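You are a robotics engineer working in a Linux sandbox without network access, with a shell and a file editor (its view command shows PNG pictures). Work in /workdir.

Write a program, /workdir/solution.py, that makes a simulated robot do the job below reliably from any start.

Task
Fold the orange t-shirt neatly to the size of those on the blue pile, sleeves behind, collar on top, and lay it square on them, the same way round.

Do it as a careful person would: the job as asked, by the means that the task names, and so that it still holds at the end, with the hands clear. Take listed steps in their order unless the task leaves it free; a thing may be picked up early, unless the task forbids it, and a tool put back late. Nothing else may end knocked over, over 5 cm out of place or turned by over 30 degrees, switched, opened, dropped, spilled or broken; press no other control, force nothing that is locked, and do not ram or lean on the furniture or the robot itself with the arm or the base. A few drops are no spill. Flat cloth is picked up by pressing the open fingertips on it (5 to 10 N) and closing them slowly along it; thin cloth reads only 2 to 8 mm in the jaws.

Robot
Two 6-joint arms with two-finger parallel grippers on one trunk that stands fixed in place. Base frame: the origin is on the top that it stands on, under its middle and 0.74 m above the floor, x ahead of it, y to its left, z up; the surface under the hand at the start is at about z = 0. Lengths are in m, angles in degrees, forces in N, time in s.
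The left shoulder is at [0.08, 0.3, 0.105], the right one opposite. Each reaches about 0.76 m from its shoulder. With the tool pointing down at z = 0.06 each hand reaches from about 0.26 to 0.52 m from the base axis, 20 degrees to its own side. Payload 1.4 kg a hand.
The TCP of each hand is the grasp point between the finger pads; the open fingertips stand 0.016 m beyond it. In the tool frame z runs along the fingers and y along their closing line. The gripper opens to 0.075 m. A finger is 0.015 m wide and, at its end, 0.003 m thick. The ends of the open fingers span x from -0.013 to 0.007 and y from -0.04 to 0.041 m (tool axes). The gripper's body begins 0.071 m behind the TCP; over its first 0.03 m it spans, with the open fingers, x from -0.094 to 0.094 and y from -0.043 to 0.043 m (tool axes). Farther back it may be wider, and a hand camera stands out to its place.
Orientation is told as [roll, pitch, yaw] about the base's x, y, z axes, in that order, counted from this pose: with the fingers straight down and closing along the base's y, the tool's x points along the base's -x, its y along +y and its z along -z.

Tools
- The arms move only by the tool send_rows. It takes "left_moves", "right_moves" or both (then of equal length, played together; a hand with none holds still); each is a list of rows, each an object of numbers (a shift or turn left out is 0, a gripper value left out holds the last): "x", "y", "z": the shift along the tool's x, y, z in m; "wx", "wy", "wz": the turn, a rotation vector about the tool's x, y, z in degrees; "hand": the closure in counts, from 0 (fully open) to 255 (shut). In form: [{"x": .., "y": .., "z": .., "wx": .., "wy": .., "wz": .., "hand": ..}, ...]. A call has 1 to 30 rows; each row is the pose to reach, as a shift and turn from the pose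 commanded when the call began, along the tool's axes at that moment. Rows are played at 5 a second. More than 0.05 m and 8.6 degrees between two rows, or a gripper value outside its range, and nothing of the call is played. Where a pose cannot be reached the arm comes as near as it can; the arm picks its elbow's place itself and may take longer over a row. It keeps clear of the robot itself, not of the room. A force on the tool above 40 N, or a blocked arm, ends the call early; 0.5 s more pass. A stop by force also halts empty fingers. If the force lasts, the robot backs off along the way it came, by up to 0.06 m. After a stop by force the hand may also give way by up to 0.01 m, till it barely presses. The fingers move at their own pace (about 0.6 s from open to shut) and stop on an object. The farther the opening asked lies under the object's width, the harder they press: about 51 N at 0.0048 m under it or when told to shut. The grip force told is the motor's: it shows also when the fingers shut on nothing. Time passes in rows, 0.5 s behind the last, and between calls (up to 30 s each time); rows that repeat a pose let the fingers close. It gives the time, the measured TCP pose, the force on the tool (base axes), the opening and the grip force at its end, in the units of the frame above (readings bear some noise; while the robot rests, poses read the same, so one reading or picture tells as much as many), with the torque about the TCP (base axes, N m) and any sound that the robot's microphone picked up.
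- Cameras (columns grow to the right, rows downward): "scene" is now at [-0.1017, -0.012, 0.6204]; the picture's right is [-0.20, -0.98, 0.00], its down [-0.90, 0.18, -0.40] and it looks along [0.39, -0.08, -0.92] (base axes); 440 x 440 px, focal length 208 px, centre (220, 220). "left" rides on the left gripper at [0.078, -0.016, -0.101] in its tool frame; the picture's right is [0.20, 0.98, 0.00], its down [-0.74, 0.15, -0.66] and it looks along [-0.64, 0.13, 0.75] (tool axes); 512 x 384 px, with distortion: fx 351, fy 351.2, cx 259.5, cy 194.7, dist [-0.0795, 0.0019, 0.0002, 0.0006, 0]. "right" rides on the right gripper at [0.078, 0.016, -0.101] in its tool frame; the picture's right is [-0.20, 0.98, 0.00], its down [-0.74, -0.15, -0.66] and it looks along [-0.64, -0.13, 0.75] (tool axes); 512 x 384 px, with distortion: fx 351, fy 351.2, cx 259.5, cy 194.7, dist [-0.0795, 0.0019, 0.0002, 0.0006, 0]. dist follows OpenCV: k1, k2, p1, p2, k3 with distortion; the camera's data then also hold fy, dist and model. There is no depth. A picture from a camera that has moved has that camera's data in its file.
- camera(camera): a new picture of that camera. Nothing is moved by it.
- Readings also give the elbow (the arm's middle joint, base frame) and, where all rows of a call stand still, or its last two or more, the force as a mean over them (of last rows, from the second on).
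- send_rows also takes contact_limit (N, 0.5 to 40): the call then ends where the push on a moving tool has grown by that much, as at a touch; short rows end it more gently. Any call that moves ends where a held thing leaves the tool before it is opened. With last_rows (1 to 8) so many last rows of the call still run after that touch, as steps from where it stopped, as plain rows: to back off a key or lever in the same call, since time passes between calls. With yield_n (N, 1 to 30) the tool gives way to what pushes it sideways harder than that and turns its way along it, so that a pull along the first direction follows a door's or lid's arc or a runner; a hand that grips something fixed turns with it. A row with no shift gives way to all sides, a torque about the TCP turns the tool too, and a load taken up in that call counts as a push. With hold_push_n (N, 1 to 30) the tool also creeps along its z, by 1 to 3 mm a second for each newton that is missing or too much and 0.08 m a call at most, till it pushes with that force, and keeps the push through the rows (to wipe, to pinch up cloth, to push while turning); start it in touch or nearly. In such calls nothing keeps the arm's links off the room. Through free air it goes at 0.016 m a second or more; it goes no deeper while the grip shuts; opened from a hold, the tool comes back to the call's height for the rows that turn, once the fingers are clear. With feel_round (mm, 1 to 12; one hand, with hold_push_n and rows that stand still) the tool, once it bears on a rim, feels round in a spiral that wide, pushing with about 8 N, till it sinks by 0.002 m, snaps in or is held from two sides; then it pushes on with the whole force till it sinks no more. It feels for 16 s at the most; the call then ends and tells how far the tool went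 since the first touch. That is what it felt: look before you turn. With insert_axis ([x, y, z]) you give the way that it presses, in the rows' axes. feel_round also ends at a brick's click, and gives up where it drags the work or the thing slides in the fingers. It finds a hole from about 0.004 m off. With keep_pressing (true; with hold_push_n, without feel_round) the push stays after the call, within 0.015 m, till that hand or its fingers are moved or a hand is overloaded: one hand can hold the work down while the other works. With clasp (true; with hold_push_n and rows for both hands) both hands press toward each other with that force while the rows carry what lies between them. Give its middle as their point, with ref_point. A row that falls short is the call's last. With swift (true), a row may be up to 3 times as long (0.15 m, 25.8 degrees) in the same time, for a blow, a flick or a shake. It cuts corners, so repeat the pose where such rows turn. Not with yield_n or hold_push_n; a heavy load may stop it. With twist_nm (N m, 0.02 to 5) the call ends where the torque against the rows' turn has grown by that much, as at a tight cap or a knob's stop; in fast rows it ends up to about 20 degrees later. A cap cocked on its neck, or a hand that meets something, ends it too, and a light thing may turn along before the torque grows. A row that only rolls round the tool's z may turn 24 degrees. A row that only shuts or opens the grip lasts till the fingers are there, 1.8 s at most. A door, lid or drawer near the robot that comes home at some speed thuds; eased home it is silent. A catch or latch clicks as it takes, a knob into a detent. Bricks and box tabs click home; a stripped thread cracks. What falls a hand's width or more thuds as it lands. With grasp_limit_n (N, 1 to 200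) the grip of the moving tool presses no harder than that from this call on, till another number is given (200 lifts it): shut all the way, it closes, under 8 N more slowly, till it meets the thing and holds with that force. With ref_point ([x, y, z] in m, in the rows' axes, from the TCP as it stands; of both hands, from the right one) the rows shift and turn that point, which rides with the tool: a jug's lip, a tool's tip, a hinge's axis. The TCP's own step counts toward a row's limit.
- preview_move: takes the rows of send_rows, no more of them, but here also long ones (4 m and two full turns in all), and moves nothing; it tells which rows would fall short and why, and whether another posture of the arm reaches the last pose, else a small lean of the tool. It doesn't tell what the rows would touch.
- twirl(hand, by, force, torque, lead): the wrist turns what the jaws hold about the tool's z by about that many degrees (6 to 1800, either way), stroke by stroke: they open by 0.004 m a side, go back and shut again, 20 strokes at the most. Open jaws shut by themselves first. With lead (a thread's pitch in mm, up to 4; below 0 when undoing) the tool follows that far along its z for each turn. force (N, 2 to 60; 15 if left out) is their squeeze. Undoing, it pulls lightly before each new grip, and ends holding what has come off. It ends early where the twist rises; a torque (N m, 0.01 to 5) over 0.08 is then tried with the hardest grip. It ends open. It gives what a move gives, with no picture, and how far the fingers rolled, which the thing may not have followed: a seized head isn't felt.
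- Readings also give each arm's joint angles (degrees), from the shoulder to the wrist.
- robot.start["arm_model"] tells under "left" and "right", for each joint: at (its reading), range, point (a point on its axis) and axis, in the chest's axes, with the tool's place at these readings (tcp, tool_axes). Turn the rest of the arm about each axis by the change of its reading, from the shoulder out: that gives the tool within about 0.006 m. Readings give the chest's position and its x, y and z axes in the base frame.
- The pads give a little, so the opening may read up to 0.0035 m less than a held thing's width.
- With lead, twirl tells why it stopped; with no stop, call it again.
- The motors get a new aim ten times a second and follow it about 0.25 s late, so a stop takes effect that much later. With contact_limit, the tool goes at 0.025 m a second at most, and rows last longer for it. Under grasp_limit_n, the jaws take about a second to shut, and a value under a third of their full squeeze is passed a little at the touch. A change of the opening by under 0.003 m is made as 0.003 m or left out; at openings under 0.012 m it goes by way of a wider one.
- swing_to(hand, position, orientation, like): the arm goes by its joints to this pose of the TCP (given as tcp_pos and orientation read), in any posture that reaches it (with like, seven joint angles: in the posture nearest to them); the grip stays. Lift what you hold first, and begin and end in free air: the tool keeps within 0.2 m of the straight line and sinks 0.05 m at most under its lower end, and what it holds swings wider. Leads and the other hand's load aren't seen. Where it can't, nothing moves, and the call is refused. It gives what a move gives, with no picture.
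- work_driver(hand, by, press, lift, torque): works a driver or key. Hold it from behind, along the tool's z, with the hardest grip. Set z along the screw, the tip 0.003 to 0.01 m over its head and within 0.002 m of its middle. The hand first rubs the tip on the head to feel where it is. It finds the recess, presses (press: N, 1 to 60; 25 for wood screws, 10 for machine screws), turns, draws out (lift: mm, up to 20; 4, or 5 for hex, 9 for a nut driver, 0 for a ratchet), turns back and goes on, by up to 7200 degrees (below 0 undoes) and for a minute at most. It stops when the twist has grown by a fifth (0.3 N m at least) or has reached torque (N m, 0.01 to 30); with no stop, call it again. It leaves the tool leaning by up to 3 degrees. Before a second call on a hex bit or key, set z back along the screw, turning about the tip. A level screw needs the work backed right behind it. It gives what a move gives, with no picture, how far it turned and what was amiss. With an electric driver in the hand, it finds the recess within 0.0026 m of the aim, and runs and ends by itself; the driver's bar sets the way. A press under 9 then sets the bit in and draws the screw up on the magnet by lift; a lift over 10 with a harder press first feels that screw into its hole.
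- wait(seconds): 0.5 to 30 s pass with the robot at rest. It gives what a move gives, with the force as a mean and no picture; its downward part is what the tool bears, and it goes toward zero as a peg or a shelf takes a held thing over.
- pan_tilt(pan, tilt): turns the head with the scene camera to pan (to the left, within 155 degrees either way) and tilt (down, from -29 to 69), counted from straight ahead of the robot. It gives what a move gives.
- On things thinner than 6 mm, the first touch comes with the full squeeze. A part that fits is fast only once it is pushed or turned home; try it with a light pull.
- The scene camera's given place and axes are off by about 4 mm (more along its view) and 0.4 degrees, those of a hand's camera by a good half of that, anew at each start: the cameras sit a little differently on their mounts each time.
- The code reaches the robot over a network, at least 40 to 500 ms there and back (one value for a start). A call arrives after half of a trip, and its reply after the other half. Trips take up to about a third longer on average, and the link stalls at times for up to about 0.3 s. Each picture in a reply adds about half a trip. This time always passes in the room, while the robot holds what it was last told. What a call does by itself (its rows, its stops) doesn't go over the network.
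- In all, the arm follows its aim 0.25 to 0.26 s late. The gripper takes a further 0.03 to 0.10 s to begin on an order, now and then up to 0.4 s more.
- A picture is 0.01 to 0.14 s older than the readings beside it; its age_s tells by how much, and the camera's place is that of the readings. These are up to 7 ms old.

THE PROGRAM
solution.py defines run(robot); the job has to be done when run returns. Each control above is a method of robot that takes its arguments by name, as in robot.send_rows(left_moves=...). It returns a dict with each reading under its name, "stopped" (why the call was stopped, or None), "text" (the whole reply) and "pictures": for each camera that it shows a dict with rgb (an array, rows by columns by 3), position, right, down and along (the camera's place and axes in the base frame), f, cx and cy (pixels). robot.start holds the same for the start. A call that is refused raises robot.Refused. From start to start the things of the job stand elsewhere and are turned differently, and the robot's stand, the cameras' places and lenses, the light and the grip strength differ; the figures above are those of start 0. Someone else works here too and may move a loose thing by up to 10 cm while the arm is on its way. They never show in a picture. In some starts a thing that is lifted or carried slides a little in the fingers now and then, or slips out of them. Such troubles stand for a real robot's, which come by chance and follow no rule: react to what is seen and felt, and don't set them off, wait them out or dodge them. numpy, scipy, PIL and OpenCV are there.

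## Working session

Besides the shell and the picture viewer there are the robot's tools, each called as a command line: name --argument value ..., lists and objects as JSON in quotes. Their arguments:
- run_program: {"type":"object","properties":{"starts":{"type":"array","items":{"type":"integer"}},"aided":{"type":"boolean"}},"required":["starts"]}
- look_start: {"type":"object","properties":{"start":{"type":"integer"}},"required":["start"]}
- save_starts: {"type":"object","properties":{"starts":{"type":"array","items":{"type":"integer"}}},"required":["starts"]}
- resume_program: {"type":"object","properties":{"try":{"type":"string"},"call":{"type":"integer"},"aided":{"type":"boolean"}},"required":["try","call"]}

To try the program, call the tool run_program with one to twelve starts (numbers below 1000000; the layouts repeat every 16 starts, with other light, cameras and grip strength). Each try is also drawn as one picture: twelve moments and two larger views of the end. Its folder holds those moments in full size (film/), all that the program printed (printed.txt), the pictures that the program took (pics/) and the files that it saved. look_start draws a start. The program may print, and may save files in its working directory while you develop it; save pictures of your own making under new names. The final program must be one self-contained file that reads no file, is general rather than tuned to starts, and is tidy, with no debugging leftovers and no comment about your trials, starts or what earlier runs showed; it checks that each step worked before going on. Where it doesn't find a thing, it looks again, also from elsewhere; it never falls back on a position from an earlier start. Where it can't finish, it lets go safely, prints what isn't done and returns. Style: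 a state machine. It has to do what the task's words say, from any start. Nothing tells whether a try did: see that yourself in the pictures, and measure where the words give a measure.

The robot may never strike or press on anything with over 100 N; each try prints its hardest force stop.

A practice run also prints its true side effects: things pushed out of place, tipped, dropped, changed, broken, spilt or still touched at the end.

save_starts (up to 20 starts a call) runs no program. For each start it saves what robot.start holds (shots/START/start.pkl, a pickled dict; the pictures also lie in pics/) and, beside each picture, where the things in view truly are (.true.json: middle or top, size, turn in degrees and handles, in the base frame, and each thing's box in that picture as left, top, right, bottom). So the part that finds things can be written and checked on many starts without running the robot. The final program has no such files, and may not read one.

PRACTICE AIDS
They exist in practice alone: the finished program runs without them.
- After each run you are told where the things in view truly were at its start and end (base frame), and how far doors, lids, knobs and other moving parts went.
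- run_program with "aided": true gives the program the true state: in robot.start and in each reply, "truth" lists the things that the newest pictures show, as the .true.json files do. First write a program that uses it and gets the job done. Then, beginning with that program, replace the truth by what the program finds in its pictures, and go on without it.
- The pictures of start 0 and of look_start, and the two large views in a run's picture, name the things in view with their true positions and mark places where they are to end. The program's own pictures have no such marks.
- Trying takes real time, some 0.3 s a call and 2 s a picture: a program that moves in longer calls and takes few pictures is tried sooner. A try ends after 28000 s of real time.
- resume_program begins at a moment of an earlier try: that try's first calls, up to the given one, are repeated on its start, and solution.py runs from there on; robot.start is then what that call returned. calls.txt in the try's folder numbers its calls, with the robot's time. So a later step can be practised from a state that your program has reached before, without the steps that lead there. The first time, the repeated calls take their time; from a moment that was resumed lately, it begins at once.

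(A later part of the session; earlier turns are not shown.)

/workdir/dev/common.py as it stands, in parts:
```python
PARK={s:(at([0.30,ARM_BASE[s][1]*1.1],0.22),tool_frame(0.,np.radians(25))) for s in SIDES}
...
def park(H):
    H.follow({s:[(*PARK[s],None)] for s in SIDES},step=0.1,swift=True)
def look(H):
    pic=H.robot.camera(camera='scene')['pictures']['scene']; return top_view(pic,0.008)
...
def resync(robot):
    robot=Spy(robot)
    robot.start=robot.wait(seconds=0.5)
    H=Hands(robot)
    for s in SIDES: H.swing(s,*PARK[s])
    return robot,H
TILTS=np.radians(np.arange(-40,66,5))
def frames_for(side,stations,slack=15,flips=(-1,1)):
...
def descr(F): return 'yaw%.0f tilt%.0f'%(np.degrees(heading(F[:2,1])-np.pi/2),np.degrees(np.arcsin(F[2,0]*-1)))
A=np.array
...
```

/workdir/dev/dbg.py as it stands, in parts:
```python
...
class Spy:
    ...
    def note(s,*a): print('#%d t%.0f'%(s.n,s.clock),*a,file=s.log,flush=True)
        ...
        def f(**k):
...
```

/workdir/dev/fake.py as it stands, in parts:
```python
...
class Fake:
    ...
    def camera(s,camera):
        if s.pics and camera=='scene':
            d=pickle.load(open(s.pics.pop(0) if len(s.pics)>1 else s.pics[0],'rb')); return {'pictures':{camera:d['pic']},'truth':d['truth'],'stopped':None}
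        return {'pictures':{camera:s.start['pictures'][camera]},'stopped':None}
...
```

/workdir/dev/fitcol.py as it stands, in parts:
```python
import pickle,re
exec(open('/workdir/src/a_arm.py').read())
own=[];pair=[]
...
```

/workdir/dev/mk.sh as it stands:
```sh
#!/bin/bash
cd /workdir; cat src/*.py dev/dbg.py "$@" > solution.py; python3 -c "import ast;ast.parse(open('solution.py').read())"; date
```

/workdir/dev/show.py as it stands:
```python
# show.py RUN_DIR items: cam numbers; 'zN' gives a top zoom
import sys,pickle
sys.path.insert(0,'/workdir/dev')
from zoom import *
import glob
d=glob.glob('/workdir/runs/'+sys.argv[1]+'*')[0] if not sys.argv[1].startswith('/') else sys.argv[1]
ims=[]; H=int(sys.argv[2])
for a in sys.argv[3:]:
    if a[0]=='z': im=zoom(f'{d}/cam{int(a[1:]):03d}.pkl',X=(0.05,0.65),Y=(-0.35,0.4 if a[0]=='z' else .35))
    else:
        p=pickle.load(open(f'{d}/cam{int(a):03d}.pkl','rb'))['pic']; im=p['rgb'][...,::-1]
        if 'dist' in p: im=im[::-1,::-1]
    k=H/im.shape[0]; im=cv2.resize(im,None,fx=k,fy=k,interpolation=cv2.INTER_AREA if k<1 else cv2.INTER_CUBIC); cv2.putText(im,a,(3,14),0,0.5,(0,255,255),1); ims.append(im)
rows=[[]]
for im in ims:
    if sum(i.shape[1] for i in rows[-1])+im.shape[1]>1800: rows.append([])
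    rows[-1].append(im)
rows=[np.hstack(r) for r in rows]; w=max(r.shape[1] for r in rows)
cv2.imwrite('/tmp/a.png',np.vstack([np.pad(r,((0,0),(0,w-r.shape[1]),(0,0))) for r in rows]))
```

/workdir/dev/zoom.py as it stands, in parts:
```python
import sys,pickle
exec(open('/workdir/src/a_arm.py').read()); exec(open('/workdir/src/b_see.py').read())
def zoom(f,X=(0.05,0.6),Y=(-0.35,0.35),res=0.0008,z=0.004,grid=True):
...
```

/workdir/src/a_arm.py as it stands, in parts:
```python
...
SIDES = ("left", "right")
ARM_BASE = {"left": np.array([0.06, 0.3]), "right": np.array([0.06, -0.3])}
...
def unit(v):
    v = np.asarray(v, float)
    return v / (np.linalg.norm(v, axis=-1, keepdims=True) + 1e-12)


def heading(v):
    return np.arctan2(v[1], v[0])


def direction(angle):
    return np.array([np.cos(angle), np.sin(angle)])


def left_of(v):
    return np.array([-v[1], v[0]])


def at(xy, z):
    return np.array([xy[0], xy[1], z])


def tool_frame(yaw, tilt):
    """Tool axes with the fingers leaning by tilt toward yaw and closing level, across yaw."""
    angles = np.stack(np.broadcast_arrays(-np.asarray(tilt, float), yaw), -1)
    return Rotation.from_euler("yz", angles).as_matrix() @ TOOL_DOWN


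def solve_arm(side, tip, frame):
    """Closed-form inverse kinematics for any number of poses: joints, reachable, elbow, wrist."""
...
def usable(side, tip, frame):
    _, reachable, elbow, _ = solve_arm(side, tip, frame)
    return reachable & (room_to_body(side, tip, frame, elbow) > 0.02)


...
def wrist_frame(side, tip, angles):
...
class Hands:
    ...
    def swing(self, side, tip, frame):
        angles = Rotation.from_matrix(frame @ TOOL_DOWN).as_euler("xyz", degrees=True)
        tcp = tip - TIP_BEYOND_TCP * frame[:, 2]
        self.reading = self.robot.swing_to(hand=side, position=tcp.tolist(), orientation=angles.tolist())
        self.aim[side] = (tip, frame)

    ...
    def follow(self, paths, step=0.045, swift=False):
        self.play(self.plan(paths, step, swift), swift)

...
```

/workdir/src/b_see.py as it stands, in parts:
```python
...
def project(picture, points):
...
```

View /tmp/a.png

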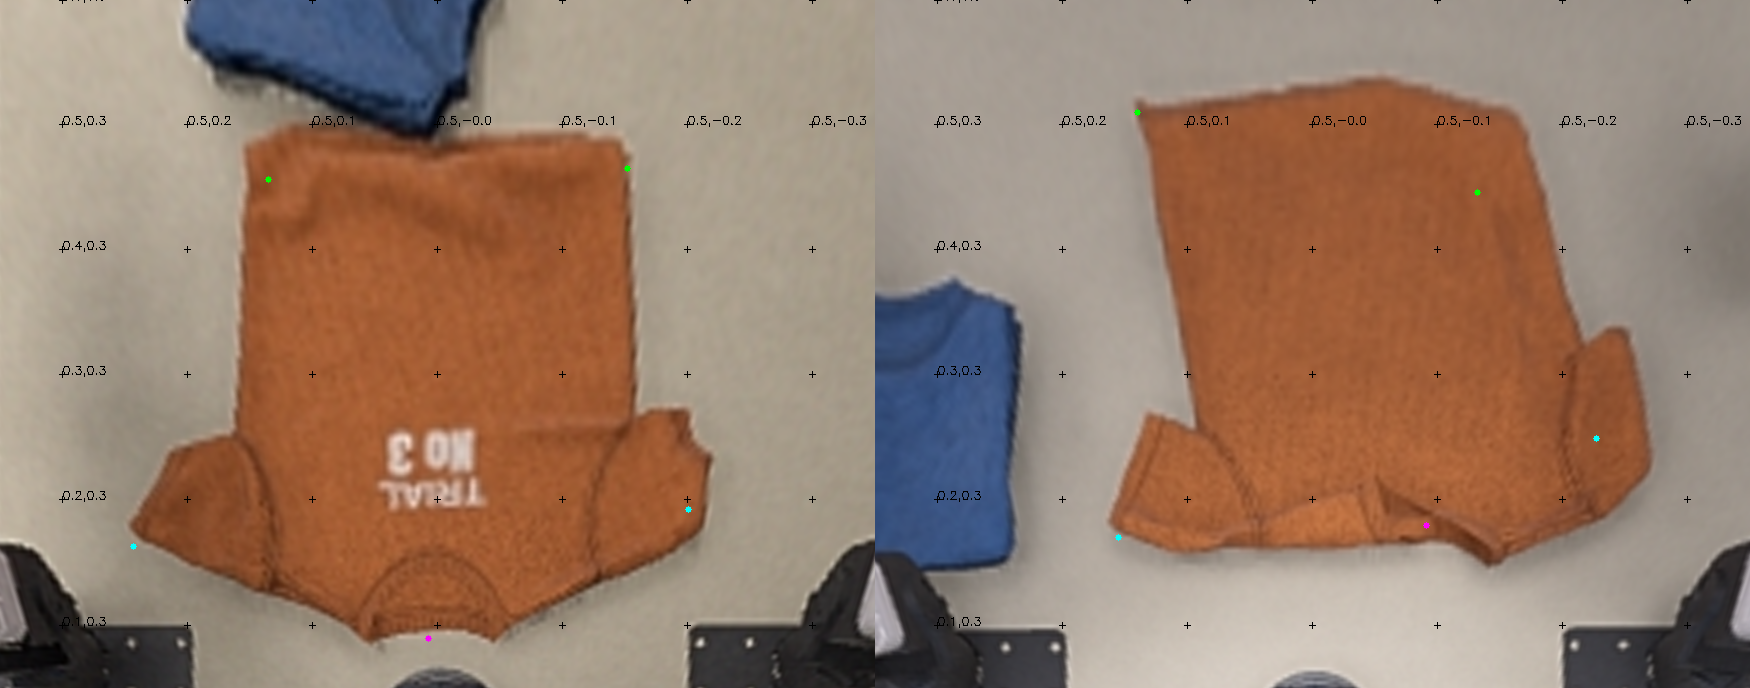

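```bash
cd /workdir && cat >> dev/common.py <<'E'
def turned(axis,angle): return Rotation.from_rotvec(unit(axis)*angle).as_matrix()
def peek(H,side,target,dist=0.2,elev=35):
    "move that hand so that its camera looks at the target, take a picture"
    cam=A([0.078,0.016*(1 if side=='right' else -1),-0.101]); along=A([-0.64,0.13*(-1 if side=='right' else 1),0.75])
    az=heading(target[:2]-ARM_BASE[side]); best=None
    for yaw in az+np.radians([0,-15,15,-30,30,-45,45]):
        F=tool_frame(yaw,np.radians(50-elev)); al=F@along
        tip=target-al*dist-F@cam+F[:,2]*0.016
        tip=tip+[0,0,max(0,0.06-tip[2])]
        if usable(side,tip,F): break
    H.follow({side:[(tip,F,0.075)]},step=0.08,swift=True)
    H.robot.camera(camera=side)
def edge_fold(H,s,edge,inward,width,bite=0.02,lean=55,rise=0.03,zend=0.014,allow=0.012,spy=None,slack=10,out=0.012):
    "edge: point on the cloth's edge; the fold line lies width inside it"
    op=bite+out; c=heading(inward); n=at(inward,0); axis=np.cross([0,0,1],n)
    held=edge+inward*bite; reach=2*(width-bite)-allow; q=held+inward*reach
    best=None
    for flip in (-1,1):
      for dev in np.radians(np.arange(-slack,slack+1,5)):
        F=tool_frame(c+dev+flip*np.pi/2,TILTS); G=turned(axis,np.radians(lean))@F
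        ok=usable(s,at(held-inward*op/2,0),F)&usable(s,at(held,0.06),F)&usable(s,at(q,zend),G)
        cost=np.abs(TILTS)+abs(dev)+np.where(ok,0,100)+0.05*solve_arm(s,at(held,0),F)[0][:,5]**4; i=cost.argmin()
        if best is None or cost[i]<best[0]: best=(cost[i],F[i])
    F=best[1]; H.robot.note('fold',s,best[0],descr(F))
    p=held-inward*op/2; z=-0.008
    H.follow({s:[(at(p,0.08),F,op)]},step=0.1,swift=True)
    H.follow({s:[(at(p,0.035),F,None),(at(p,z+0.012),F,None),(at(p,z),F,None),(at(p,z),F,None)]})
    H.follow({s:[(at(held-inward*o*op/2,z+dz),F,o*op) for dz,o in ((0.001,.7),(0.002,.4),(0.003,.15),(0.005,0),(0.008,0),(0.012,0))]})
    if spy: spy(at(held,0.01))
    path=[]
    for a in np.radians([30,60,90,120,150,180]):
        path.append((at(held+inward*reach*(1-np.cos(a))/2,zend*a/np.pi+rise*np.sin(a)+0.004*(1-a/np.pi)),turned(axis,np.radians(lean)*min(1,a/2.6))@F,None))
    H.follow({s:path},step=0.03)
    if spy: spy(at(q,0.01))
    G=path[-1][1]; back=-G[:,2]; Q=at(q,zend)
    H.follow({s:[(Q+[0,0,0.002],G,0.012),(Q+back*0.01+[0,0,0.002],G,0.014),(Q+back*0.035,G,0.014),(Q+back*0.06+[0,0,0.03],G,0.014)]})
    if spy: spy(at(q,0.01))
E
cat > dev/exp5.py <<'E'
def run(robot):
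    robot,H=resync(robot)
    try:
        O=A([0.214,-0.102]); a=direction(np.radians(7)); l=left_of(a)
        peek(H,'right',A([0.5,0.06,0.01]),dist=0.3,elev=30)
        edge_fold(H,'left',A([0.5,0.089]),-l,0.062,spy=lambda p:robot.camera(camera='right'))
        H.follow({'left':[(*PARK['left'],None)]},step=0.1,swift=True); robot.camera(camera='right')
        park(H); look(H)
    except Exception as e:
        robot.note('EXC',traceback.format_exc()); print('EXC',e)
E
dev/mk.sh dev/common.py dev/exp5.py; python3 dev/fake.py 4; cut -c1-150 /tmp/fk_start4/log.txt
```

```text
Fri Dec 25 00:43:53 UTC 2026
4 clock 14
  1 wait t0.0 w0
  2 swing_to t0.0 w0 L [0.2932381078121488, 0.33, 0.2345009245925864] F[0.5, -0.2, -0.2] w0.0750 g0
  3 swing_to t0.0 w0 R [0.2932381078121488, -0.33, 0.2345009245925864] F[-0.9, 0.8, -0.7] w0.0750 g0
  4 send_rows t1.7 w0 R [0.3697, -0.01689, 0.08753] F[-0.9, 0.8, -0.7] w0.0750 g50 n=5 | 
  5 camera t1.7 w0 right
#5 t2 fold left 1.0497367240664615 yaw7 tilt60
  6 send_rows t3.2 w0 L [0.48673, 0.08334, 0.088] F[0.5, -0.2, -0.2] w0.0320 g50 n=4 | 
  7 send_rows t4.7 w0 L [0.48673, 0.08334, 0.0] F[0.5, -0.2, -0.2] w0.0320 g50 n=4 | 
  8 send_rows t6.6 w0 L [0.48868, 0.06746, 0.012] F[0.5, -0.2, -0.2] w0.0030 g50 n=6 | 
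  9 camera t6.6 w0 right
  10 send_rows t9.5 w0 L [0.49825, -0.01051, 0.01859] F[0.5, -0.2, -0.2] w0.0030 g50 n=11 | 
  11 camera t9.5 w0 right
  12 send_rows t11.0 w0 L [0.44938, -0.04076, 0.06578] F[0.5, -0.2, -0.2] w0.0140 g50 n=4 | 
  13 camera t11.0 w0 right
  14 send_rows t12.7 w0 L [0.29323, 0.32999, 0.2345] F[0.5, -0.2, -0.2] w0.0140 g50 n=5 | 
  15 camera t12.7 w0 right
  16 send_rows t14.2 w0 L [0.29323, 0.32999, 0.2345] F[0.5, -0.2, -0.2] w0.0140 g50 R [0.29324, -0.33, 0.2345] F[-0.9, 0.8, -0.7] w0.0750 g50 n=4 | 
  17 camera t14.2 w0 scene
```

```bash
cd /workdir && cat > dev/exp5.py <<'E'
def run(robot):
    robot,H=resync(robot)
    try:
        O=A([0.214,-0.102]); a=direction(np.radians(7)); l=left_of(a)
        peek(H,'left',A([0.47,-0.2,0.01]),dist=0.38,elev=25)
        edge_fold(H,'right',A([0.47,-0.231]),l,0.062,lean=50,spy=lambda p:robot.camera(camera='left'))
        H.follow({'right':[(*PARK['right'],None)]},step=0.1,swift=True); robot.camera(camera='left')
        park(H); look(H)
    except Exception as e:
        robot.note('EXC',traceback.format_exc()); print('EXC',e)
E
dev/mk.sh dev/common.py dev/exp5.py; python3 dev/fake.py 4; cut -c1-150 /tmp/fk_start4/log.txt
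```

```text
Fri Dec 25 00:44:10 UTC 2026
4 clock 14
  1 wait t0.0 w0
  2 swing_to t0.0 w0 L [0.2932381078121488, 0.33, 0.2345009245925864] F[0.5, -0.2, -0.2] w0.0750 g0
  3 swing_to t0.0 w0 R [0.2932381078121488, -0.33, 0.2345009245925864] F[-0.9, 0.8, -0.7] w0.0750 g0
  4 send_rows t1.7 w0 L [0.29993, -0.04527, 0.10694] F[0.5, -0.2, -0.2] w0.0750 g50 n=5 | 
  5 camera t1.7 w0 left
#5 t2 fold right 0.34906585043233124 yaw12 tilt15
  6 send_rows t3.0 w0 R [0.46546, -0.22789, 0.09545] F[-0.9, 0.8, -0.7] w0.0320 g50 n=3 | 
  7 send_rows t4.5 w0 R [0.46546, -0.22789, 0.00745] F[-0.9, 0.8, -0.7] w0.0320 g50 n=4 | 
  8 send_rows t6.4 w0 R [0.46351, -0.21201, 0.01945] F[-0.9, 0.8, -0.7] w0.0030 g50 n=6 | 
  9 camera t6.4 w0 left
  10 send_rows t9.3 w0 R [0.45328, -0.12867, 0.02421] F[-0.9, 0.8, -0.7] w0.0030 g50 n=11 | 
  11 camera t9.3 w0 left
  12 send_rows t11.0 w0 R [0.43063, -0.08927, 0.0931] F[-0.9, 0.8, -0.7] w0.0140 g50 n=5 | 
  13 camera t11.0 w0 left
  14 send_rows t12.5 w0 R [0.29324, -0.33, 0.2345] F[-0.9, 0.8, -0.7] w0.0140 g50 n=4 | 
  15 camera t12.5 w0 left
  16 send_rows t14.0 w0 L [0.29324, 0.33, 0.2345] F[0.5, -0.2, -0.2] w0.0750 g50 R [0.29324, -0.33, 0.2345] F[-0.9, 0.8, -0.7] w0.0140 g50 n=4 | 
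  17 camera t14.0 w0 scene
```

```bash
cd /workdir && sed -i 's/dist=0.38,elev=25/dist=0.5,elev=20/' dev/exp5.py && dev/mk.sh dev/common.py dev/exp5.py; python3 dev/fake.py 4; sed -n 4p /tmp/fk_start4/log.txt
cat > dev/crop.py <<'E'
# crop.py RUN x y z halfsize out_px cams... : crops round a point
import sys,pickle,glob
exec(open('/workdir/src/a_arm.py').read()); exec(open('/workdir/src/b_see.py').read())
d=glob.glob('/workdir/runs/'+sys.argv[1]+'*')[0]; P=np.array(list(map(float,sys.argv[2:5]))); h=float(sys.argv[5]); W=int(sys.argv[6]); ims=[]
for a in sys.argv[7:] or [f[-7:-4] for f in sorted(glob.glob(d+'/cam*.pkl'))]:
    r=pickle.load(open(f'{d}/cam{int(a):03d}.pkl','rb')); p=r['pic']; c=project(p,P); k=h*p['f']/((P-p['position'])@p['along']); s=W/2/k
    im=cv2.warpAffine(np.ascontiguousarray(p['rgb'][...,::-1]),np.array([[s,0,W/2-c[0]*s],[0,s,W*0.375-c[1]*s]]),(W,W*3//4),flags=cv2.INTER_CUBIC)
    if 'dist' in p: im=im[::-1,::-1].copy()
    t=[x for x in r['truth'] or [] if 'orange' in x['name']]
    cv2.putText(im,a+(' top %s'%t[0].get('top_z') if t else ''),(3,14),0,0.5,(0,255,255),1); ims.append(im)
n=min(len(ims),1800//W); ims+=[ims[0]*0]*(-len(ims)%n)
cv2.imwrite('/tmp/a.png',np.vstack([np.hstack(ims[i:i+n]) for i in range(0,len(ims),n)]))
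E
```

```text
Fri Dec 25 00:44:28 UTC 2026
4 clock 14
  4 send_rows t1.7 w0 L [0.21235, 0.03693, 0.12629] F[0.5, -0.2, -0.2] w0.0750 g50 n=5 | 
```

resume_program --try "010_start4" --call 77 --aided true

```text
start 4: the program ran to its end; ended at 158 s after 17 calls; force stops 0; side effects: none; picture: runs/013_start4/film.png
truly, at the start (base frame, m): orange t-shirt middle [0.183, -0.14, 0.028], its own corners (two of the hem, then the upper outer ends) [[0.125, -0.11, 0.002], [0.136, -0.202, 0.002], [0.161, -0.234, 0.001], [0.156, -0.051, 0.001]], the middle of its top edge [0.277, -0.18, 0.002], 20% lying open; folded blue t-shirt middle [0.247, 0.321, 0.031], turned -88.0 degrees; folded blue t-shirt middle [0.257, 0.325, 0.01], turned -91.0 degrees
truly, at the end (base frame, m): orange t-shirt middle [0.416, -0.075, 0.007], its own corners (two of the hem, then the upper outer ends) [[0.596, 0.095, 0.002], [0.535, -0.171, 0.002], [0.365, -0.213, 0.001], [0.307, 0.055, 0.001]], the middle of its top edge [0.23, -0.11, 0.002], 77% lying open; folded blue t-shirt middle [0.247, 0.321, 0.031], turned -88.0 degrees; folded blue t-shirt middle [0.257, 0.325, 0.01], turned -91.0 degrees
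```

```bash
cd /workdir && cut -c1-190 runs/013_start4/log.txt | grep -v camera; python3 dev/crop.py 013 0.47 -0.18 0.02 0.16 500
```

```text
  1 wait t139.2 w1
  2 swing_to t140.2 w2 L [0.2934, 0.3304, 0.2324] F[0.1, 1.3, -1.2] w0.0403 g0
  3 swing_to t141.3 w2 R [0.2934, -0.3295, 0.2357] F[-0.4, 0.9, 0.8] w0.0402 g0
  4 send_rows t143.0 w4 L [0.2104, 0.037, 0.1262] F[-3.7, 5.4, -4.2] w0.0750 g0 n=5
#5 t143 fold right 0.34906585043233124 yaw12 tilt15
  6 send_rows t144.8 w5 R [0.463, -0.2279, 0.0954] F[-6.8, -1.2, -4.0] w0.0322 g0 n=3
  7 send_rows t146.3 w9 R [0.4677, -0.2261, 0.0209] F[-0.3, -0.4, 5.5] w0.0322 g0 n=4
  8 send_rows t148.3 w16 R [0.4647, -0.2144, 0.0232] F[-5.3, -1.6, -2.6] w0.0020 g60 n=6
  10 send_rows t151.6 w32 R [0.4531, -0.1292, 0.0255] F[-8.3, -10.2, -0.7] w0.0020 g60 n=11
  12 send_rows t153.8 w40 R [0.4322, -0.0912, 0.0914] F[-4.1, -5.6, -2.6] w0.0140 g0 n=5
  14 send_rows t155.7 w43 R [0.2968, -0.3343, 0.2418] F[2.1, 1.6, 3.4] w0.0140 g0 n=4
  16 send_rows t157.7 w45 L [0.2949, 0.3298, 0.2299] F[-3.3, -1.9, -6.9] w0.0750 g0 R [0.2968, -0.3348, 0.2416] F[0.1, -0.2, 0.8] w0.0140 g0 n=4
```

View /tmp/a.png

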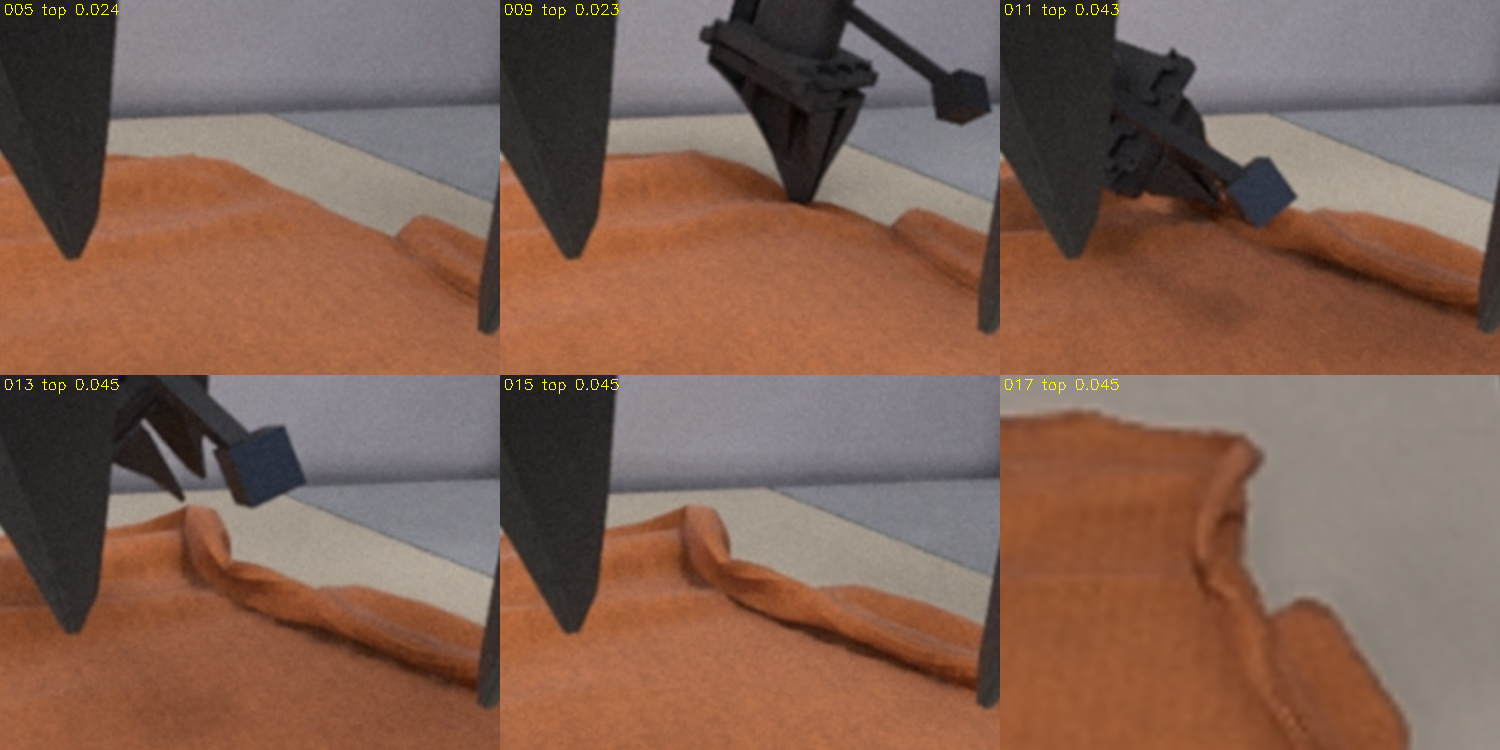

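```bash
cd /workdir && cat > dev/reachmap.py <<'E'
exec(open('/workdir/src/a_arm.py').read())
T=np.radians(np.arange(-60,61,5))
xs=np.arange(0.64,0.08,-0.03); ys=np.arange(0.45,-0.3,-0.03)
for name,c in (('close along x',0.),('close along y',np.pi/2)):
    print(name,'left arm: least |tilt|/10; y from 0.45 by -0.03')
    for x in xs:
        row=''
        for y in ys:
            best=9
            for flip in (-1,1):
                F=tool_frame(c+flip*np.pi/2,T); ok=usable('left',np.array([x,y,0.]),F)&usable('left',np.array([x,y,0.05]),F)
                if ok.any(): best=min(best,np.abs(T[ok]).min())
            row+=' .' if best==9 else ' %d'%round(np.degrees(best)/10)
        print('%.2f'%x,row)
E
python3 dev/reachmap.py; python3 - <<'E'
import pickle
for s in (4,11,14):
    d=pickle.load(open(f'/workdir/runs/005_start{s}/cam047.pkl','rb')); print([ (t.get('own_corners'),t.get('neck')) for t in d['truth'] if 'orange' in t['name']])
E
python3 dev/zoom.py runs/005_start4/cam047.pkl runs/005_start11/cam047.pkl
```

```text
close along x left arm: least |tilt|/10; y from 0.45 by -0.03
0.64  . . . . . . . . . . . . . . . . . . . . . . . . .
0.61  . . . . . . . . . . . . . . . . . . . . . . . . .
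0.58  . . . . . . . . . . . 4 4 4 4 5 . . . . . . . . .
0.55  1 1 2 . . . . . 2 1 1 1 2 2 2 3 5 6 6 . . . . . .
0.52  0 0 0 0 0 0 0 0 0 0 0 0 0 1 1 2 4 4 5 6 6 . . . .
0.49  0 0 0 0 0 0 0 0 0 0 0 0 0 0 1 2 3 4 4 4 5 6 6 . .
0.46  0 0 0 0 0 0 0 0 0 0 0 0 0 0 1 1 2 3 4 4 4 5 6 6 .
0.43  0 0 0 0 0 0 0 0 0 0 0 0 0 0 0 1 1 2 2 4 4 4 5 6 6
0.40  0 0 0 0 0 0 0 0 0 0 0 0 0 0 0 0 1 1 2 2 3 4 4 5 6
0.37  0 0 0 0 0 0 0 0 0 0 0 0 0 0 0 0 0 1 1 2 2 4 4 4 5
0.34  0 0 0 0 0 0 0 0 0 0 0 0 0 0 0 0 0 0 1 1 2 3 4 4 4
0.31  0 0 0 0 0 0 0 0 0 0 0 0 0 0 0 0 0 0 0 1 2 2 3 4 4
0.28  0 0 0 0 0 0 0 0 0 0 0 0 0 0 0 0 0 0 0 1 1 2 3 4 4
0.25  0 0 0 0 0 0 0 0 0 0 0 0 0 0 0 0 0 0 0 0 1 2 2 3 4
0.22  0 0 0 0 0 0 0 0 0 0 0 0 0 0 0 0 0 0 0 0 1 1 2 3 4
0.19  0 0 0 0 0 2 0 0 0 0 0 0 0 0 0 0 0 0 0 0 1 1 2 2 4
0.16  0 0 0 1 3 . 3 1 0 0 0 0 0 0 0 0 0 0 0 0 0 1 2 2 3
0.13  0 1 2 . . . . . 2 1 0 0 0 1 2 0 0 0 0 0 0 1 2 2 3
0.10  1 2 . . . . . . . . . . . . . . . 0 0 0 0 1 1 2 3
close along y left arm: least |tilt|/10; y from 0.45 by -0.03
0.64  4 4 4 3 3 3 3 3 4 4 4 4 4 4 4 5 6 6 . . . . . . .
0.61  4 3 2 2 2 2 2 2 2 3 3 3 4 4 4 4 5 6 6 . . . . . .
0.58  3 2 2 2 2 2 2 2 2 2 2 2 3 3 4 4 4 5 6 6 . . . . .
0.55  2 1 1 1 1 1 1 1 1 1 2 2 2 2 3 4 4 4 5 6 . . . . .
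0.52  2 1 1 0 0 0 0 0 1 1 1 1 1 2 2 3 4 4 4 5 6 . . . .
0.49  1 0 0 0 0 0 0 0 0 0 0 1 1 1 1 2 2 3 4 4 6 6 . . .
0.46  1 0 0 0 0 0 0 0 0 0 0 0 0 0 1 1 2 2 4 4 5 6 . . .
0.43  0 0 0 0 0 0 0 0 0 0 0 0 0 0 0 1 1 2 3 4 4 6 . . .
0.40  0 0 0 0 0 0 0 0 0 0 0 0 0 0 0 0 1 1 2 3 4 5 6 . .
0.37  0 0 0 0 0 0 0 0 0 0 0 0 0 0 0 0 0 1 1 2 4 3 4 . .
0.34  0 0 0 0 0 0 0 0 0 0 0 0 0 0 0 0 0 0 1 2 1 2 4 . .
0.31  0 0 0 0 0 0 0 0 0 0 0 0 0 0 0 0 0 0 0 1 1 2 4 . .
0.28  0 0 0 0 0 0 0 0 0 0 0 0 0 0 0 0 0 0 0 0 0 1 4 . .
0.25  0 0 0 0 0 0 0 0 0 0 0 0 0 0 0 0 0 0 0 0 0 1 4 . .
0.22  0 0 0 0 0 1 0 0 0 0 0 0 0 0 0 0 0 0 0 0 0 1 4 . .
0.19  0 0 0 1 2 2 2 1 0 0 0 0 0 0 0 0 0 0 0 0 0 1 4 . .
0.16  0 0 0 2 4 . 4 2 0 0 0 0 0 0 0 0 0 0 0 0 0 0 . . .
0.13  0 0 1 . . . . . 1 0 0 0 0 0 0 1 0 0 0 0 0 0 . . .
0.10  0 1 3 . . . . . 3 1 0 0 0 1 2 2 2 1 0 0 0 1 . . .
[([[0.168, 0.233, 0.046], [0.351, 0.014, 0.011], [0.189, -0.25, 0.018], [0.453, 0.088, 0.008]], [0.35, -0.149, 0.002])]
[([[0.145, -0.26, 0.004], [0.314, -0.052, 0.001], [0.166, 0.263, 0.003], [0.422, -0.13, 0.001]], [0.376, 0.115, 0.002])]
[([[0.49, 0.135, 0.014], [0.38, -0.131, 0.002], [0.153, -0.244, 0.003], [0.193, 0.217, 0.05]], [0.236, -0.013, 0.002])]
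```

View /tmp/a.png

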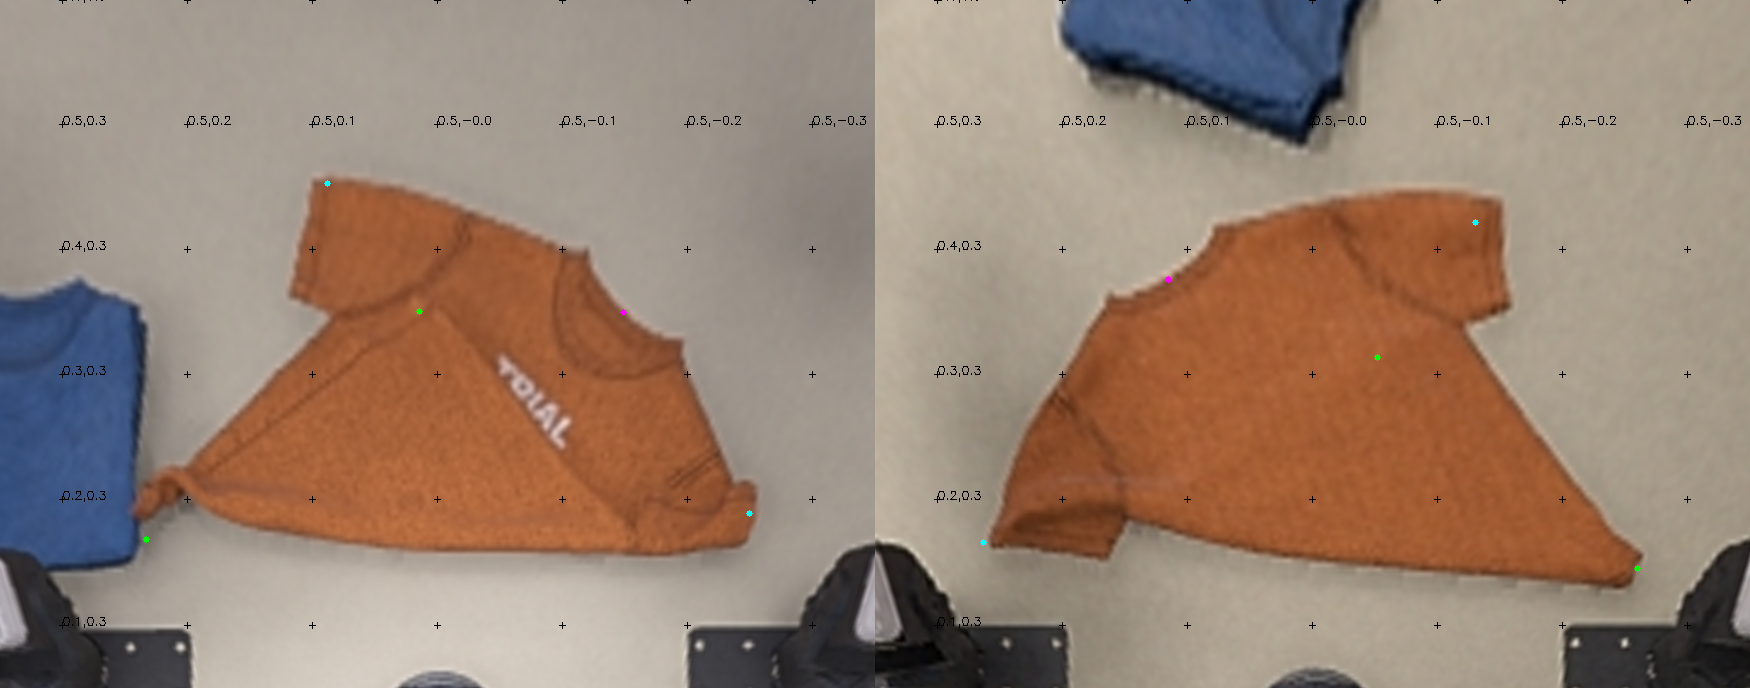

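```bash
cd /workdir && cat >> dev/common.py <<'E'
def pinch2(H,G,bite=0.022,out=0.012,z=-0.008):
    "G: side->(edge point, inward dir, frame). The inner finger stays where it lands."
    op=bite+out
    held={s:e+n*bite for s,(e,n,F) in G.items()}
    H.follow({s:[(at(held[s]-n*op/2,0.08),F,op)] for s,(e,n,F) in G.items()},step=0.1,swift=True)
    H.follow({s:[(at(held[s]-n*op/2,zz),F,None) for zz in (0.035,z+0.012,z,z)] for s,(e,n,F) in G.items()})
    H.follow({s:[(at(held[s]-n*o*op/2,z+dz),F,o*op) for dz,o in ((0.001,.7),(0.002,.4),(0.003,.15),(0.005,0),(0.008,0),(0.012,0))] for s,(e,n,F) in G.items()})
    return held
def let_go(H,sides,gap=0.014):
    P={s:H.aim[s] for s in sides}
    H.follow({s:[(Q+[0,0,0.002],G,gap),(Q-G[:,2]*0.01+[0,0,0.002],G,gap),(Q-G[:,2]*0.035,G,gap),(Q-G[:,2]*0.06+[0,0,0.03],G,gap)] for s,(Q,G) in P.items()})
def xframe(side,pitch,tilt=0.,flip=1):
    "closing along x, fingers pitched outward"
    return turned([0,-1,0],np.radians(pitch))@tool_frame(flip*np.pi/2,np.radians(tilt*flip))
E
cat > dev/exp6.py <<'E'
def run(robot):
    robot,H=resync(robot)
    try:
        nH=direction(np.radians(-40)); nS=direction(np.radians(-100))
        eH=A([0.195,0.222]); eS=A([0.443,0.1])
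        G={'left':(eH,nH,frames_for('left',[(eH,heading(nH))],slack=10,flips=(-1,))[1][0]),'right':(eS,nS,frames_for('right',[(eS,heading(nS))],slack=10,flips=(1,))[1][0])}
        robot.note({s:descr(G[s][2]) for s in SIDES})
        pinch2(H,G)
        yc=-0.08; Y={'left':yc+0.135,'right':yc-0.135}; L={'left':0.04,'right':0.125}; xf=0.21
        FL={'left':-1,'right':1}
        def pose(s,x,z,ang,pitch):
            a=np.radians(ang); return (A([x+L[s]*np.cos(a),Y[s],z+L[s]*np.sin(a)]),xframe(s,pitch,0,FL[s]),None)
        H.follow({s:[(at(H.tip(s),0.1),None,None),pose(s,0.42,0.39,90,60)] for s in SIDES})
        H.follow({s:[pose(s,0.42,z,90,60) for z in (0.3,0.39,0.3,0.39,0.39,0.39)] for s in SIDES},step=0.14,swift=True)
        robot.camera(camera='scene')
        H.follow({s:[pose(s,0.57,0.35,90,70),pose(s,0.55,0.31,95,65),pose(s,0.28,0.1,115,10),pose(s,xf,0.035,115,0)] for s in SIDES})
        robot.camera(camera='scene')
        H.follow({s:[pose(s,xf+0.004,0.008,90,0),pose(s,xf+0.008,0.008,50,-20),pose(s,xf+0.008,0.01,20,-35),pose(s,xf+0.008,0.012,2,-45)] for s in SIDES},step=0.03)
        robot.camera(camera='scene')
        let_go(H,SIDES)
        park(H); look(H)
    except Exception as e:
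        robot.note('EXC',traceback.format_exc()); print('EXC',e)
E
dev/mk.sh dev/common.py dev/exp6.py; python3 dev/fake.py 4; cut -c1-190 /tmp/fk_start4/log.txt | sed 's/F\[[^]]*\]//g'
```

```text
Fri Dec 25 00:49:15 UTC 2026
EXC the right hand cannot reach [ 0.227 -0.215  0.213]
4 clock 11
  1 wait t0.0 w0
  2 swing_to t0.0 w0 L [0.2932381078121488, 0.33, 0.2345009245925864]  w0.0750 g0
  3 swing_to t0.0 w0 R [0.2932381078121488, -0.33, 0.2345009245925864]  w0.0750 g0
#3 t0 {'left': 'yaw-120 tilt-0', 'right': 'yaw-5 tilt35'}
  4 send_rows t1.9 w0 L [0.19883, 0.21879, 0.096]  w0.0340 g50 R [0.43285, 0.0957, 0.09302]  w0.0340 g50 n=6 | 
  5 send_rows t3.4 w0 L [0.19883, 0.21879, 0.008]  w0.0340 g50 R [0.43299, 0.09588, 0.00511]  w0.0340 g50 n=4 | 
  6 send_rows t5.3 w0 L [0.21185, 0.20786, 0.02]  w0.0030 g50 R [0.43004, 0.07914, 0.01711]  w0.0030 g50 n=6 | 
  7 send_rows t9.2 w0 L [0.40529, 0.05622, 0.43617]  w0.0030 g50 R [0.40467, -0.21594, 0.51947]  w0.0030 g50 n=16 | 
  8 send_rows t11.1 w0 L [0.40529, 0.05622, 0.43617]  w0.0030 g50 R [0.40467, -0.21594, 0.51947]  w0.0030 g50 n=6 | 
  9 camera t11.1 w0 scene
#9 t11 EXC Traceback (most recent call last):
  File "/workdir/solution.py", line 512, in run
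    H.follow({s:[pose(s,0.57,0.35,90,70),pose(s,0.55,0.31,95,65),pose(s,0.28,0.1,115,10),pose(s,xf,0.035,115,0)] for s in SIDES})
    ~~~~~~~~^^^^^^^^^^^^^^^^^^^^^^^^^^^^^^^^^^^^^^^^^^^^^^^^^^^^^^^^^^^^^^^^^^^^^^^^^^^^^^^^^^^^^^^^^^^^^^^^^^^^^^^^^^^^^^^^^^^^^
  File "/workdir/solution.py", line 227, in follow
    self.play(self.plan(paths, step, swift), swift)
              ~~~~~~~~~^^^^^^^^^^^^^^^^^^^^
  File "/workdir/solution.py", line 196, in plan
    goal[side][3:6] = reachable_angles(side, goal[side][None, :3], goal[side][None, 3:6])
                      ~~~~~~~~~~~~~~~~^^^^^^^^^^^^^^^^^^^^^^^^^^^^^^^^^^^^^^^^^^^^^^^^^^^
  File "/workdir/solution.py", line 149, in reachable_angles
    raise Trouble(f"the {side} hand cannot reach {tips[bad][good.any(1).argmin()].round(3)}")
<run_path>.Trouble: the right hand cannot reach [ 0.227 -0.215  0.213]
```

```bash
cd /workdir && python3 - <<'E'
exec(open('/workdir/src/a_arm.py').read())
P=np.radians(np.arange(-60,150,5))
print('pitch range /10 (min:max) by z rows, r cols')
rs=np.arange(0.12,0.74,0.04); print('    ',' '.join('  %.2f'%r for r in rs))
for z in np.arange(0.7,-0.01,-0.05):
    row=[]
    for r in rs:
        tip=np.array([0.06+r*np.cos(-.3),0.3+r*np.sin(-.3),z]); F=wrist_frame('left',np.tile(tip,(len(P),1)),np.stack([P-np.pi/2,0*P,0*P+np.pi/2],-1))
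        ok=usable('left',tip,F); row.append('%3d:%-2d'%(round(np.degrees(P[ok].min())/10),round(np.degrees(P[ok].max())/10)) if ok.any() else '   .  ')
    print('%.2f'%z,' '.join(row))
E
```

```text
pitch range /10 (min:max) by z rows, r cols
       0.12   0.16   0.20   0.24   0.28   0.32   0.36   0.40   0.44   0.48   0.52   0.56   0.60   0.64   0.68   0.72
0.70    .      .    12:13  11:14  11:14  11:14  12:14  12:14  12:14  13:14    .      .      .      .      .      .  
0.65    .      .    10:11  10:14  10:14  10:14  10:14  11:14  11:14  11:14  12:14  14:14    .      .      .      .  
0.60    .      .     9:10   9:11   9:14   9:14   9:14   9:14  10:14  10:14  11:14  11:14  13:14    .      .      .  
0.55    .      .     8:8    8:9    8:14   8:14   8:14   8:14   8:14   8:14   9:14  10:14  11:14  12:14    .      .  
0.50    .      .     7:8    7:8    7:14   6:14   7:14   7:14   8:14   8:14   8:14   8:14   9:14  10:14    .      .  
0.45    .      .     6:6    6:7    6:14   6:14   6:14   6:14   6:14   6:14   7:14   8:14   8:14   9:14  10:14    .  
0.40    .      .     6:6    6:6    5:14   5:13   5:13   5:13   5:13   6:13   6:13   6:13   7:14   8:14   9:14  11:13
0.35    .      .      .     4:5    4:6    4:13   4:12   4:12   4:12   4:12   5:12   6:13   6:13   7:14   8:14   9:13
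0.30    .      .      .     4:4    4:6    3:6    3:12   4:12   4:12   4:12   4:12   5:12   6:12   6:13   7:14   8:13
0.25    .      .      .     2:4    2:4    2:6    2:11   2:11   2:11   3:11   4:11   4:11   5:12   6:12   6:13   8:13
0.20    .      .     2:2    1:3    1:4    1:6    1:9    1:10   2:10   2:10   2:10   4:11   4:11   5:12   6:13   6:13
0.15    .      .     0:1    0:3    0:4    0:6    0:8    1:9    1:9    1:10   2:10   3:10   4:11   4:11   5:12   6:13
0.10    .    -1:0   -1:1   -1:2   -1:4    0:6    0:7    0:8    0:8    1:8    1:9    2:10   3:10   4:11   4:11   6:12
0.05  -3:-2  -3:0   -2:1   -2:2   -2:4   -1:6   -1:6    0:8    0:8    0:8    1:8    1:9    2:10   4:10   4:11   6:12
-0.00  -6:-2  -4:0   -4:1   -4:3   -3:4   -2:5   -2:6   -1:7   -1:7    0:8    0:8    1:8    2:9    3:10   4:11   5:11
```

```bash
cd /workdir && sed -i 's/xf=0.21/xf=0.23/; s/pose(s,0.28,0.1,115,10),pose(s,xf,0.035,115,0)/pose(s,0.33,0.1,115,20),pose(s,xf,0.025,115,5)/; s/50,-20)/50,-10)/; s/20,-35)/20,-20)/; s/2,-45)/2,-30)/' dev/exp6.py; dev/mk.sh dev/common.py dev/exp6.py; python3 dev/fake.py 4; cut -c1-190 /tmp/fk_start4/log.txt | sed 's/F\[[^]]*\]//g' | tail -8
```

```text
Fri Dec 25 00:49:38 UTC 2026
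4 clock 22
  9 camera t11.1 w0 scene
  10 send_rows t15.2 w0 L [0.2117, 0.055, 0.07719]  w0.0030 g50 R [0.17613, -0.21456, 0.15425]  w0.0030 g50 n=17 | 
  11 camera t15.2 w0 scene
  12 send_rows t18.1 w0 L [0.28562, 0.05533, 0.02745]  w0.0030 g50 R [0.36952, -0.21546, 0.03094]  w0.0030 g50 n=11 | 
  13 camera t18.1 w0 scene
  14 send_rows t19.8 w0 L [0.31117, 0.05923, 0.11115]  w0.0140 g50 R [0.38987, -0.21851, 0.11676]  w0.0140 g50 n=5 | 
  15 send_rows t21.5 w0 L [0.29324, 0.33, 0.23451]  w0.0140 g50 R [0.29325, -0.32999, 0.2345]  w0.0140 g50 n=5 | 
  16 camera t21.5 w0 scene
```

resume_program --try "005_start4" --call 47 --aided true

```text
start 4: the program ran to its end; ended at 116 s after 16 calls; force stops 0; side effects: none; picture: runs/014_start4/film.png
truly, at the start (base frame, m): orange t-shirt middle [0.183, -0.14, 0.028], its own corners (two of the hem, then the upper outer ends) [[0.125, -0.11, 0.002], [0.136, -0.202, 0.002], [0.161, -0.234, 0.001], [0.156, -0.051, 0.001]], the middle of its top edge [0.277, -0.18, 0.002], 20% lying open; folded blue t-shirt middle [0.247, 0.321, 0.031], turned -88.0 degrees; folded blue t-shirt middle [0.257, 0.325, 0.01], turned -91.0 degrees
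truly, at the end (base frame, m): orange t-shirt middle [0.335, -0.116, 0.011], its own corners (two of the hem, then the upper outer ends) [[0.295, 0.088, 0.003], [0.323, 0.002, 0.023], [0.555, -0.15, 0.008], [0.404, -0.233, 0.008]], the middle of its top edge [0.337, -0.288, 0.002], 49% lying open; folded blue t-shirt middle [0.25, 0.326, 0.031], turned -91.0 degrees; folded blue t-shirt middle [0.257, 0.326, 0.01], turned -91.0 degrees
```

```bash
cd /workdir && cut -c1-220 runs/014_start4/log.txt | grep -v camera| sed 's/F\[[^]]*\]//g'; python3 dev/crop.py 014 0.35 -0.08 0.1 0.42 440
```

```text
  1 wait t90.2 w1
  2 swing_to t91.2 w1 L [0.2926, 0.3307, 0.2341]  w0.0499 g0
  3 swing_to t92.1 w2 R [0.2932, -0.33, 0.2339]  w0.0501 g0
#3 t92 {'left': 'yaw-120 tilt-0', 'right': 'yaw-5 tilt35'}
  4 send_rows t94.2 w3 L [0.1983, 0.2173, 0.0964]  w0.0339 g0 R [0.4305, 0.0954, 0.0913]  w0.0345 g0 n=6
  5 send_rows t95.8 w10 L [0.1987, 0.2167, 0.0193]  w0.0341 g0 R [0.4307, 0.0954, 0.0234]  w0.0342 g0 n=4
  6 send_rows t97.8 w24 L [0.2098, 0.2127, 0.0208]  w0.0052 g45 R [0.4359, 0.0867, 0.0248]  w0.0027 g59 n=6
  7 send_rows t102.0 w53 L [0.4044, 0.0515, 0.4326]  w0.0049 g44 R [0.4049, -0.2142, 0.5172]  w0.0026 g60 n=16
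  8 send_rows t104.0 w65 L [0.4067, 0.0531, 0.4364]  w0.0049 g44 R [0.4062, -0.2125, 0.5166]  w0.0025 g60 n=6
  10 send_rows t108.6 w87 L [0.2151, 0.0473, 0.0779]  w0.0047 g42 R [0.1826, -0.2069, 0.1528]  w0.0023 g60 n=17
  12 send_rows t112.0 w103 L [0.2883, 0.0507, 0.0285]  w0.0047 g41 R [0.3717, -0.2118, 0.0301]  w0.0023 g60 n=11
  14 send_rows t114.1 w113 L [0.3098, 0.0589, 0.1082]  w0.0137 g0 R [0.3891, -0.217, 0.1131]  w0.0144 g0 n=5
  15 send_rows t116.0 w115 L [0.2947, 0.3275, 0.2324]  w0.0137 g0 R [0.2937, -0.329, 0.2339]  w0.0144 g0 n=5
```

View /tmp/a.png

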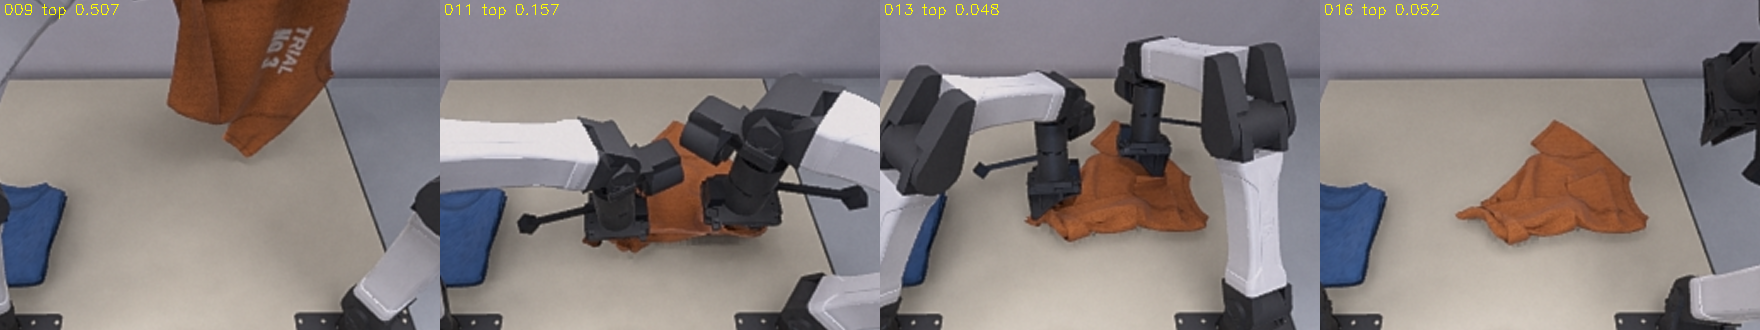

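```bash
cd /workdir && python3 dev/show.py 014 560 9 z16
```

```text
(no output)
```

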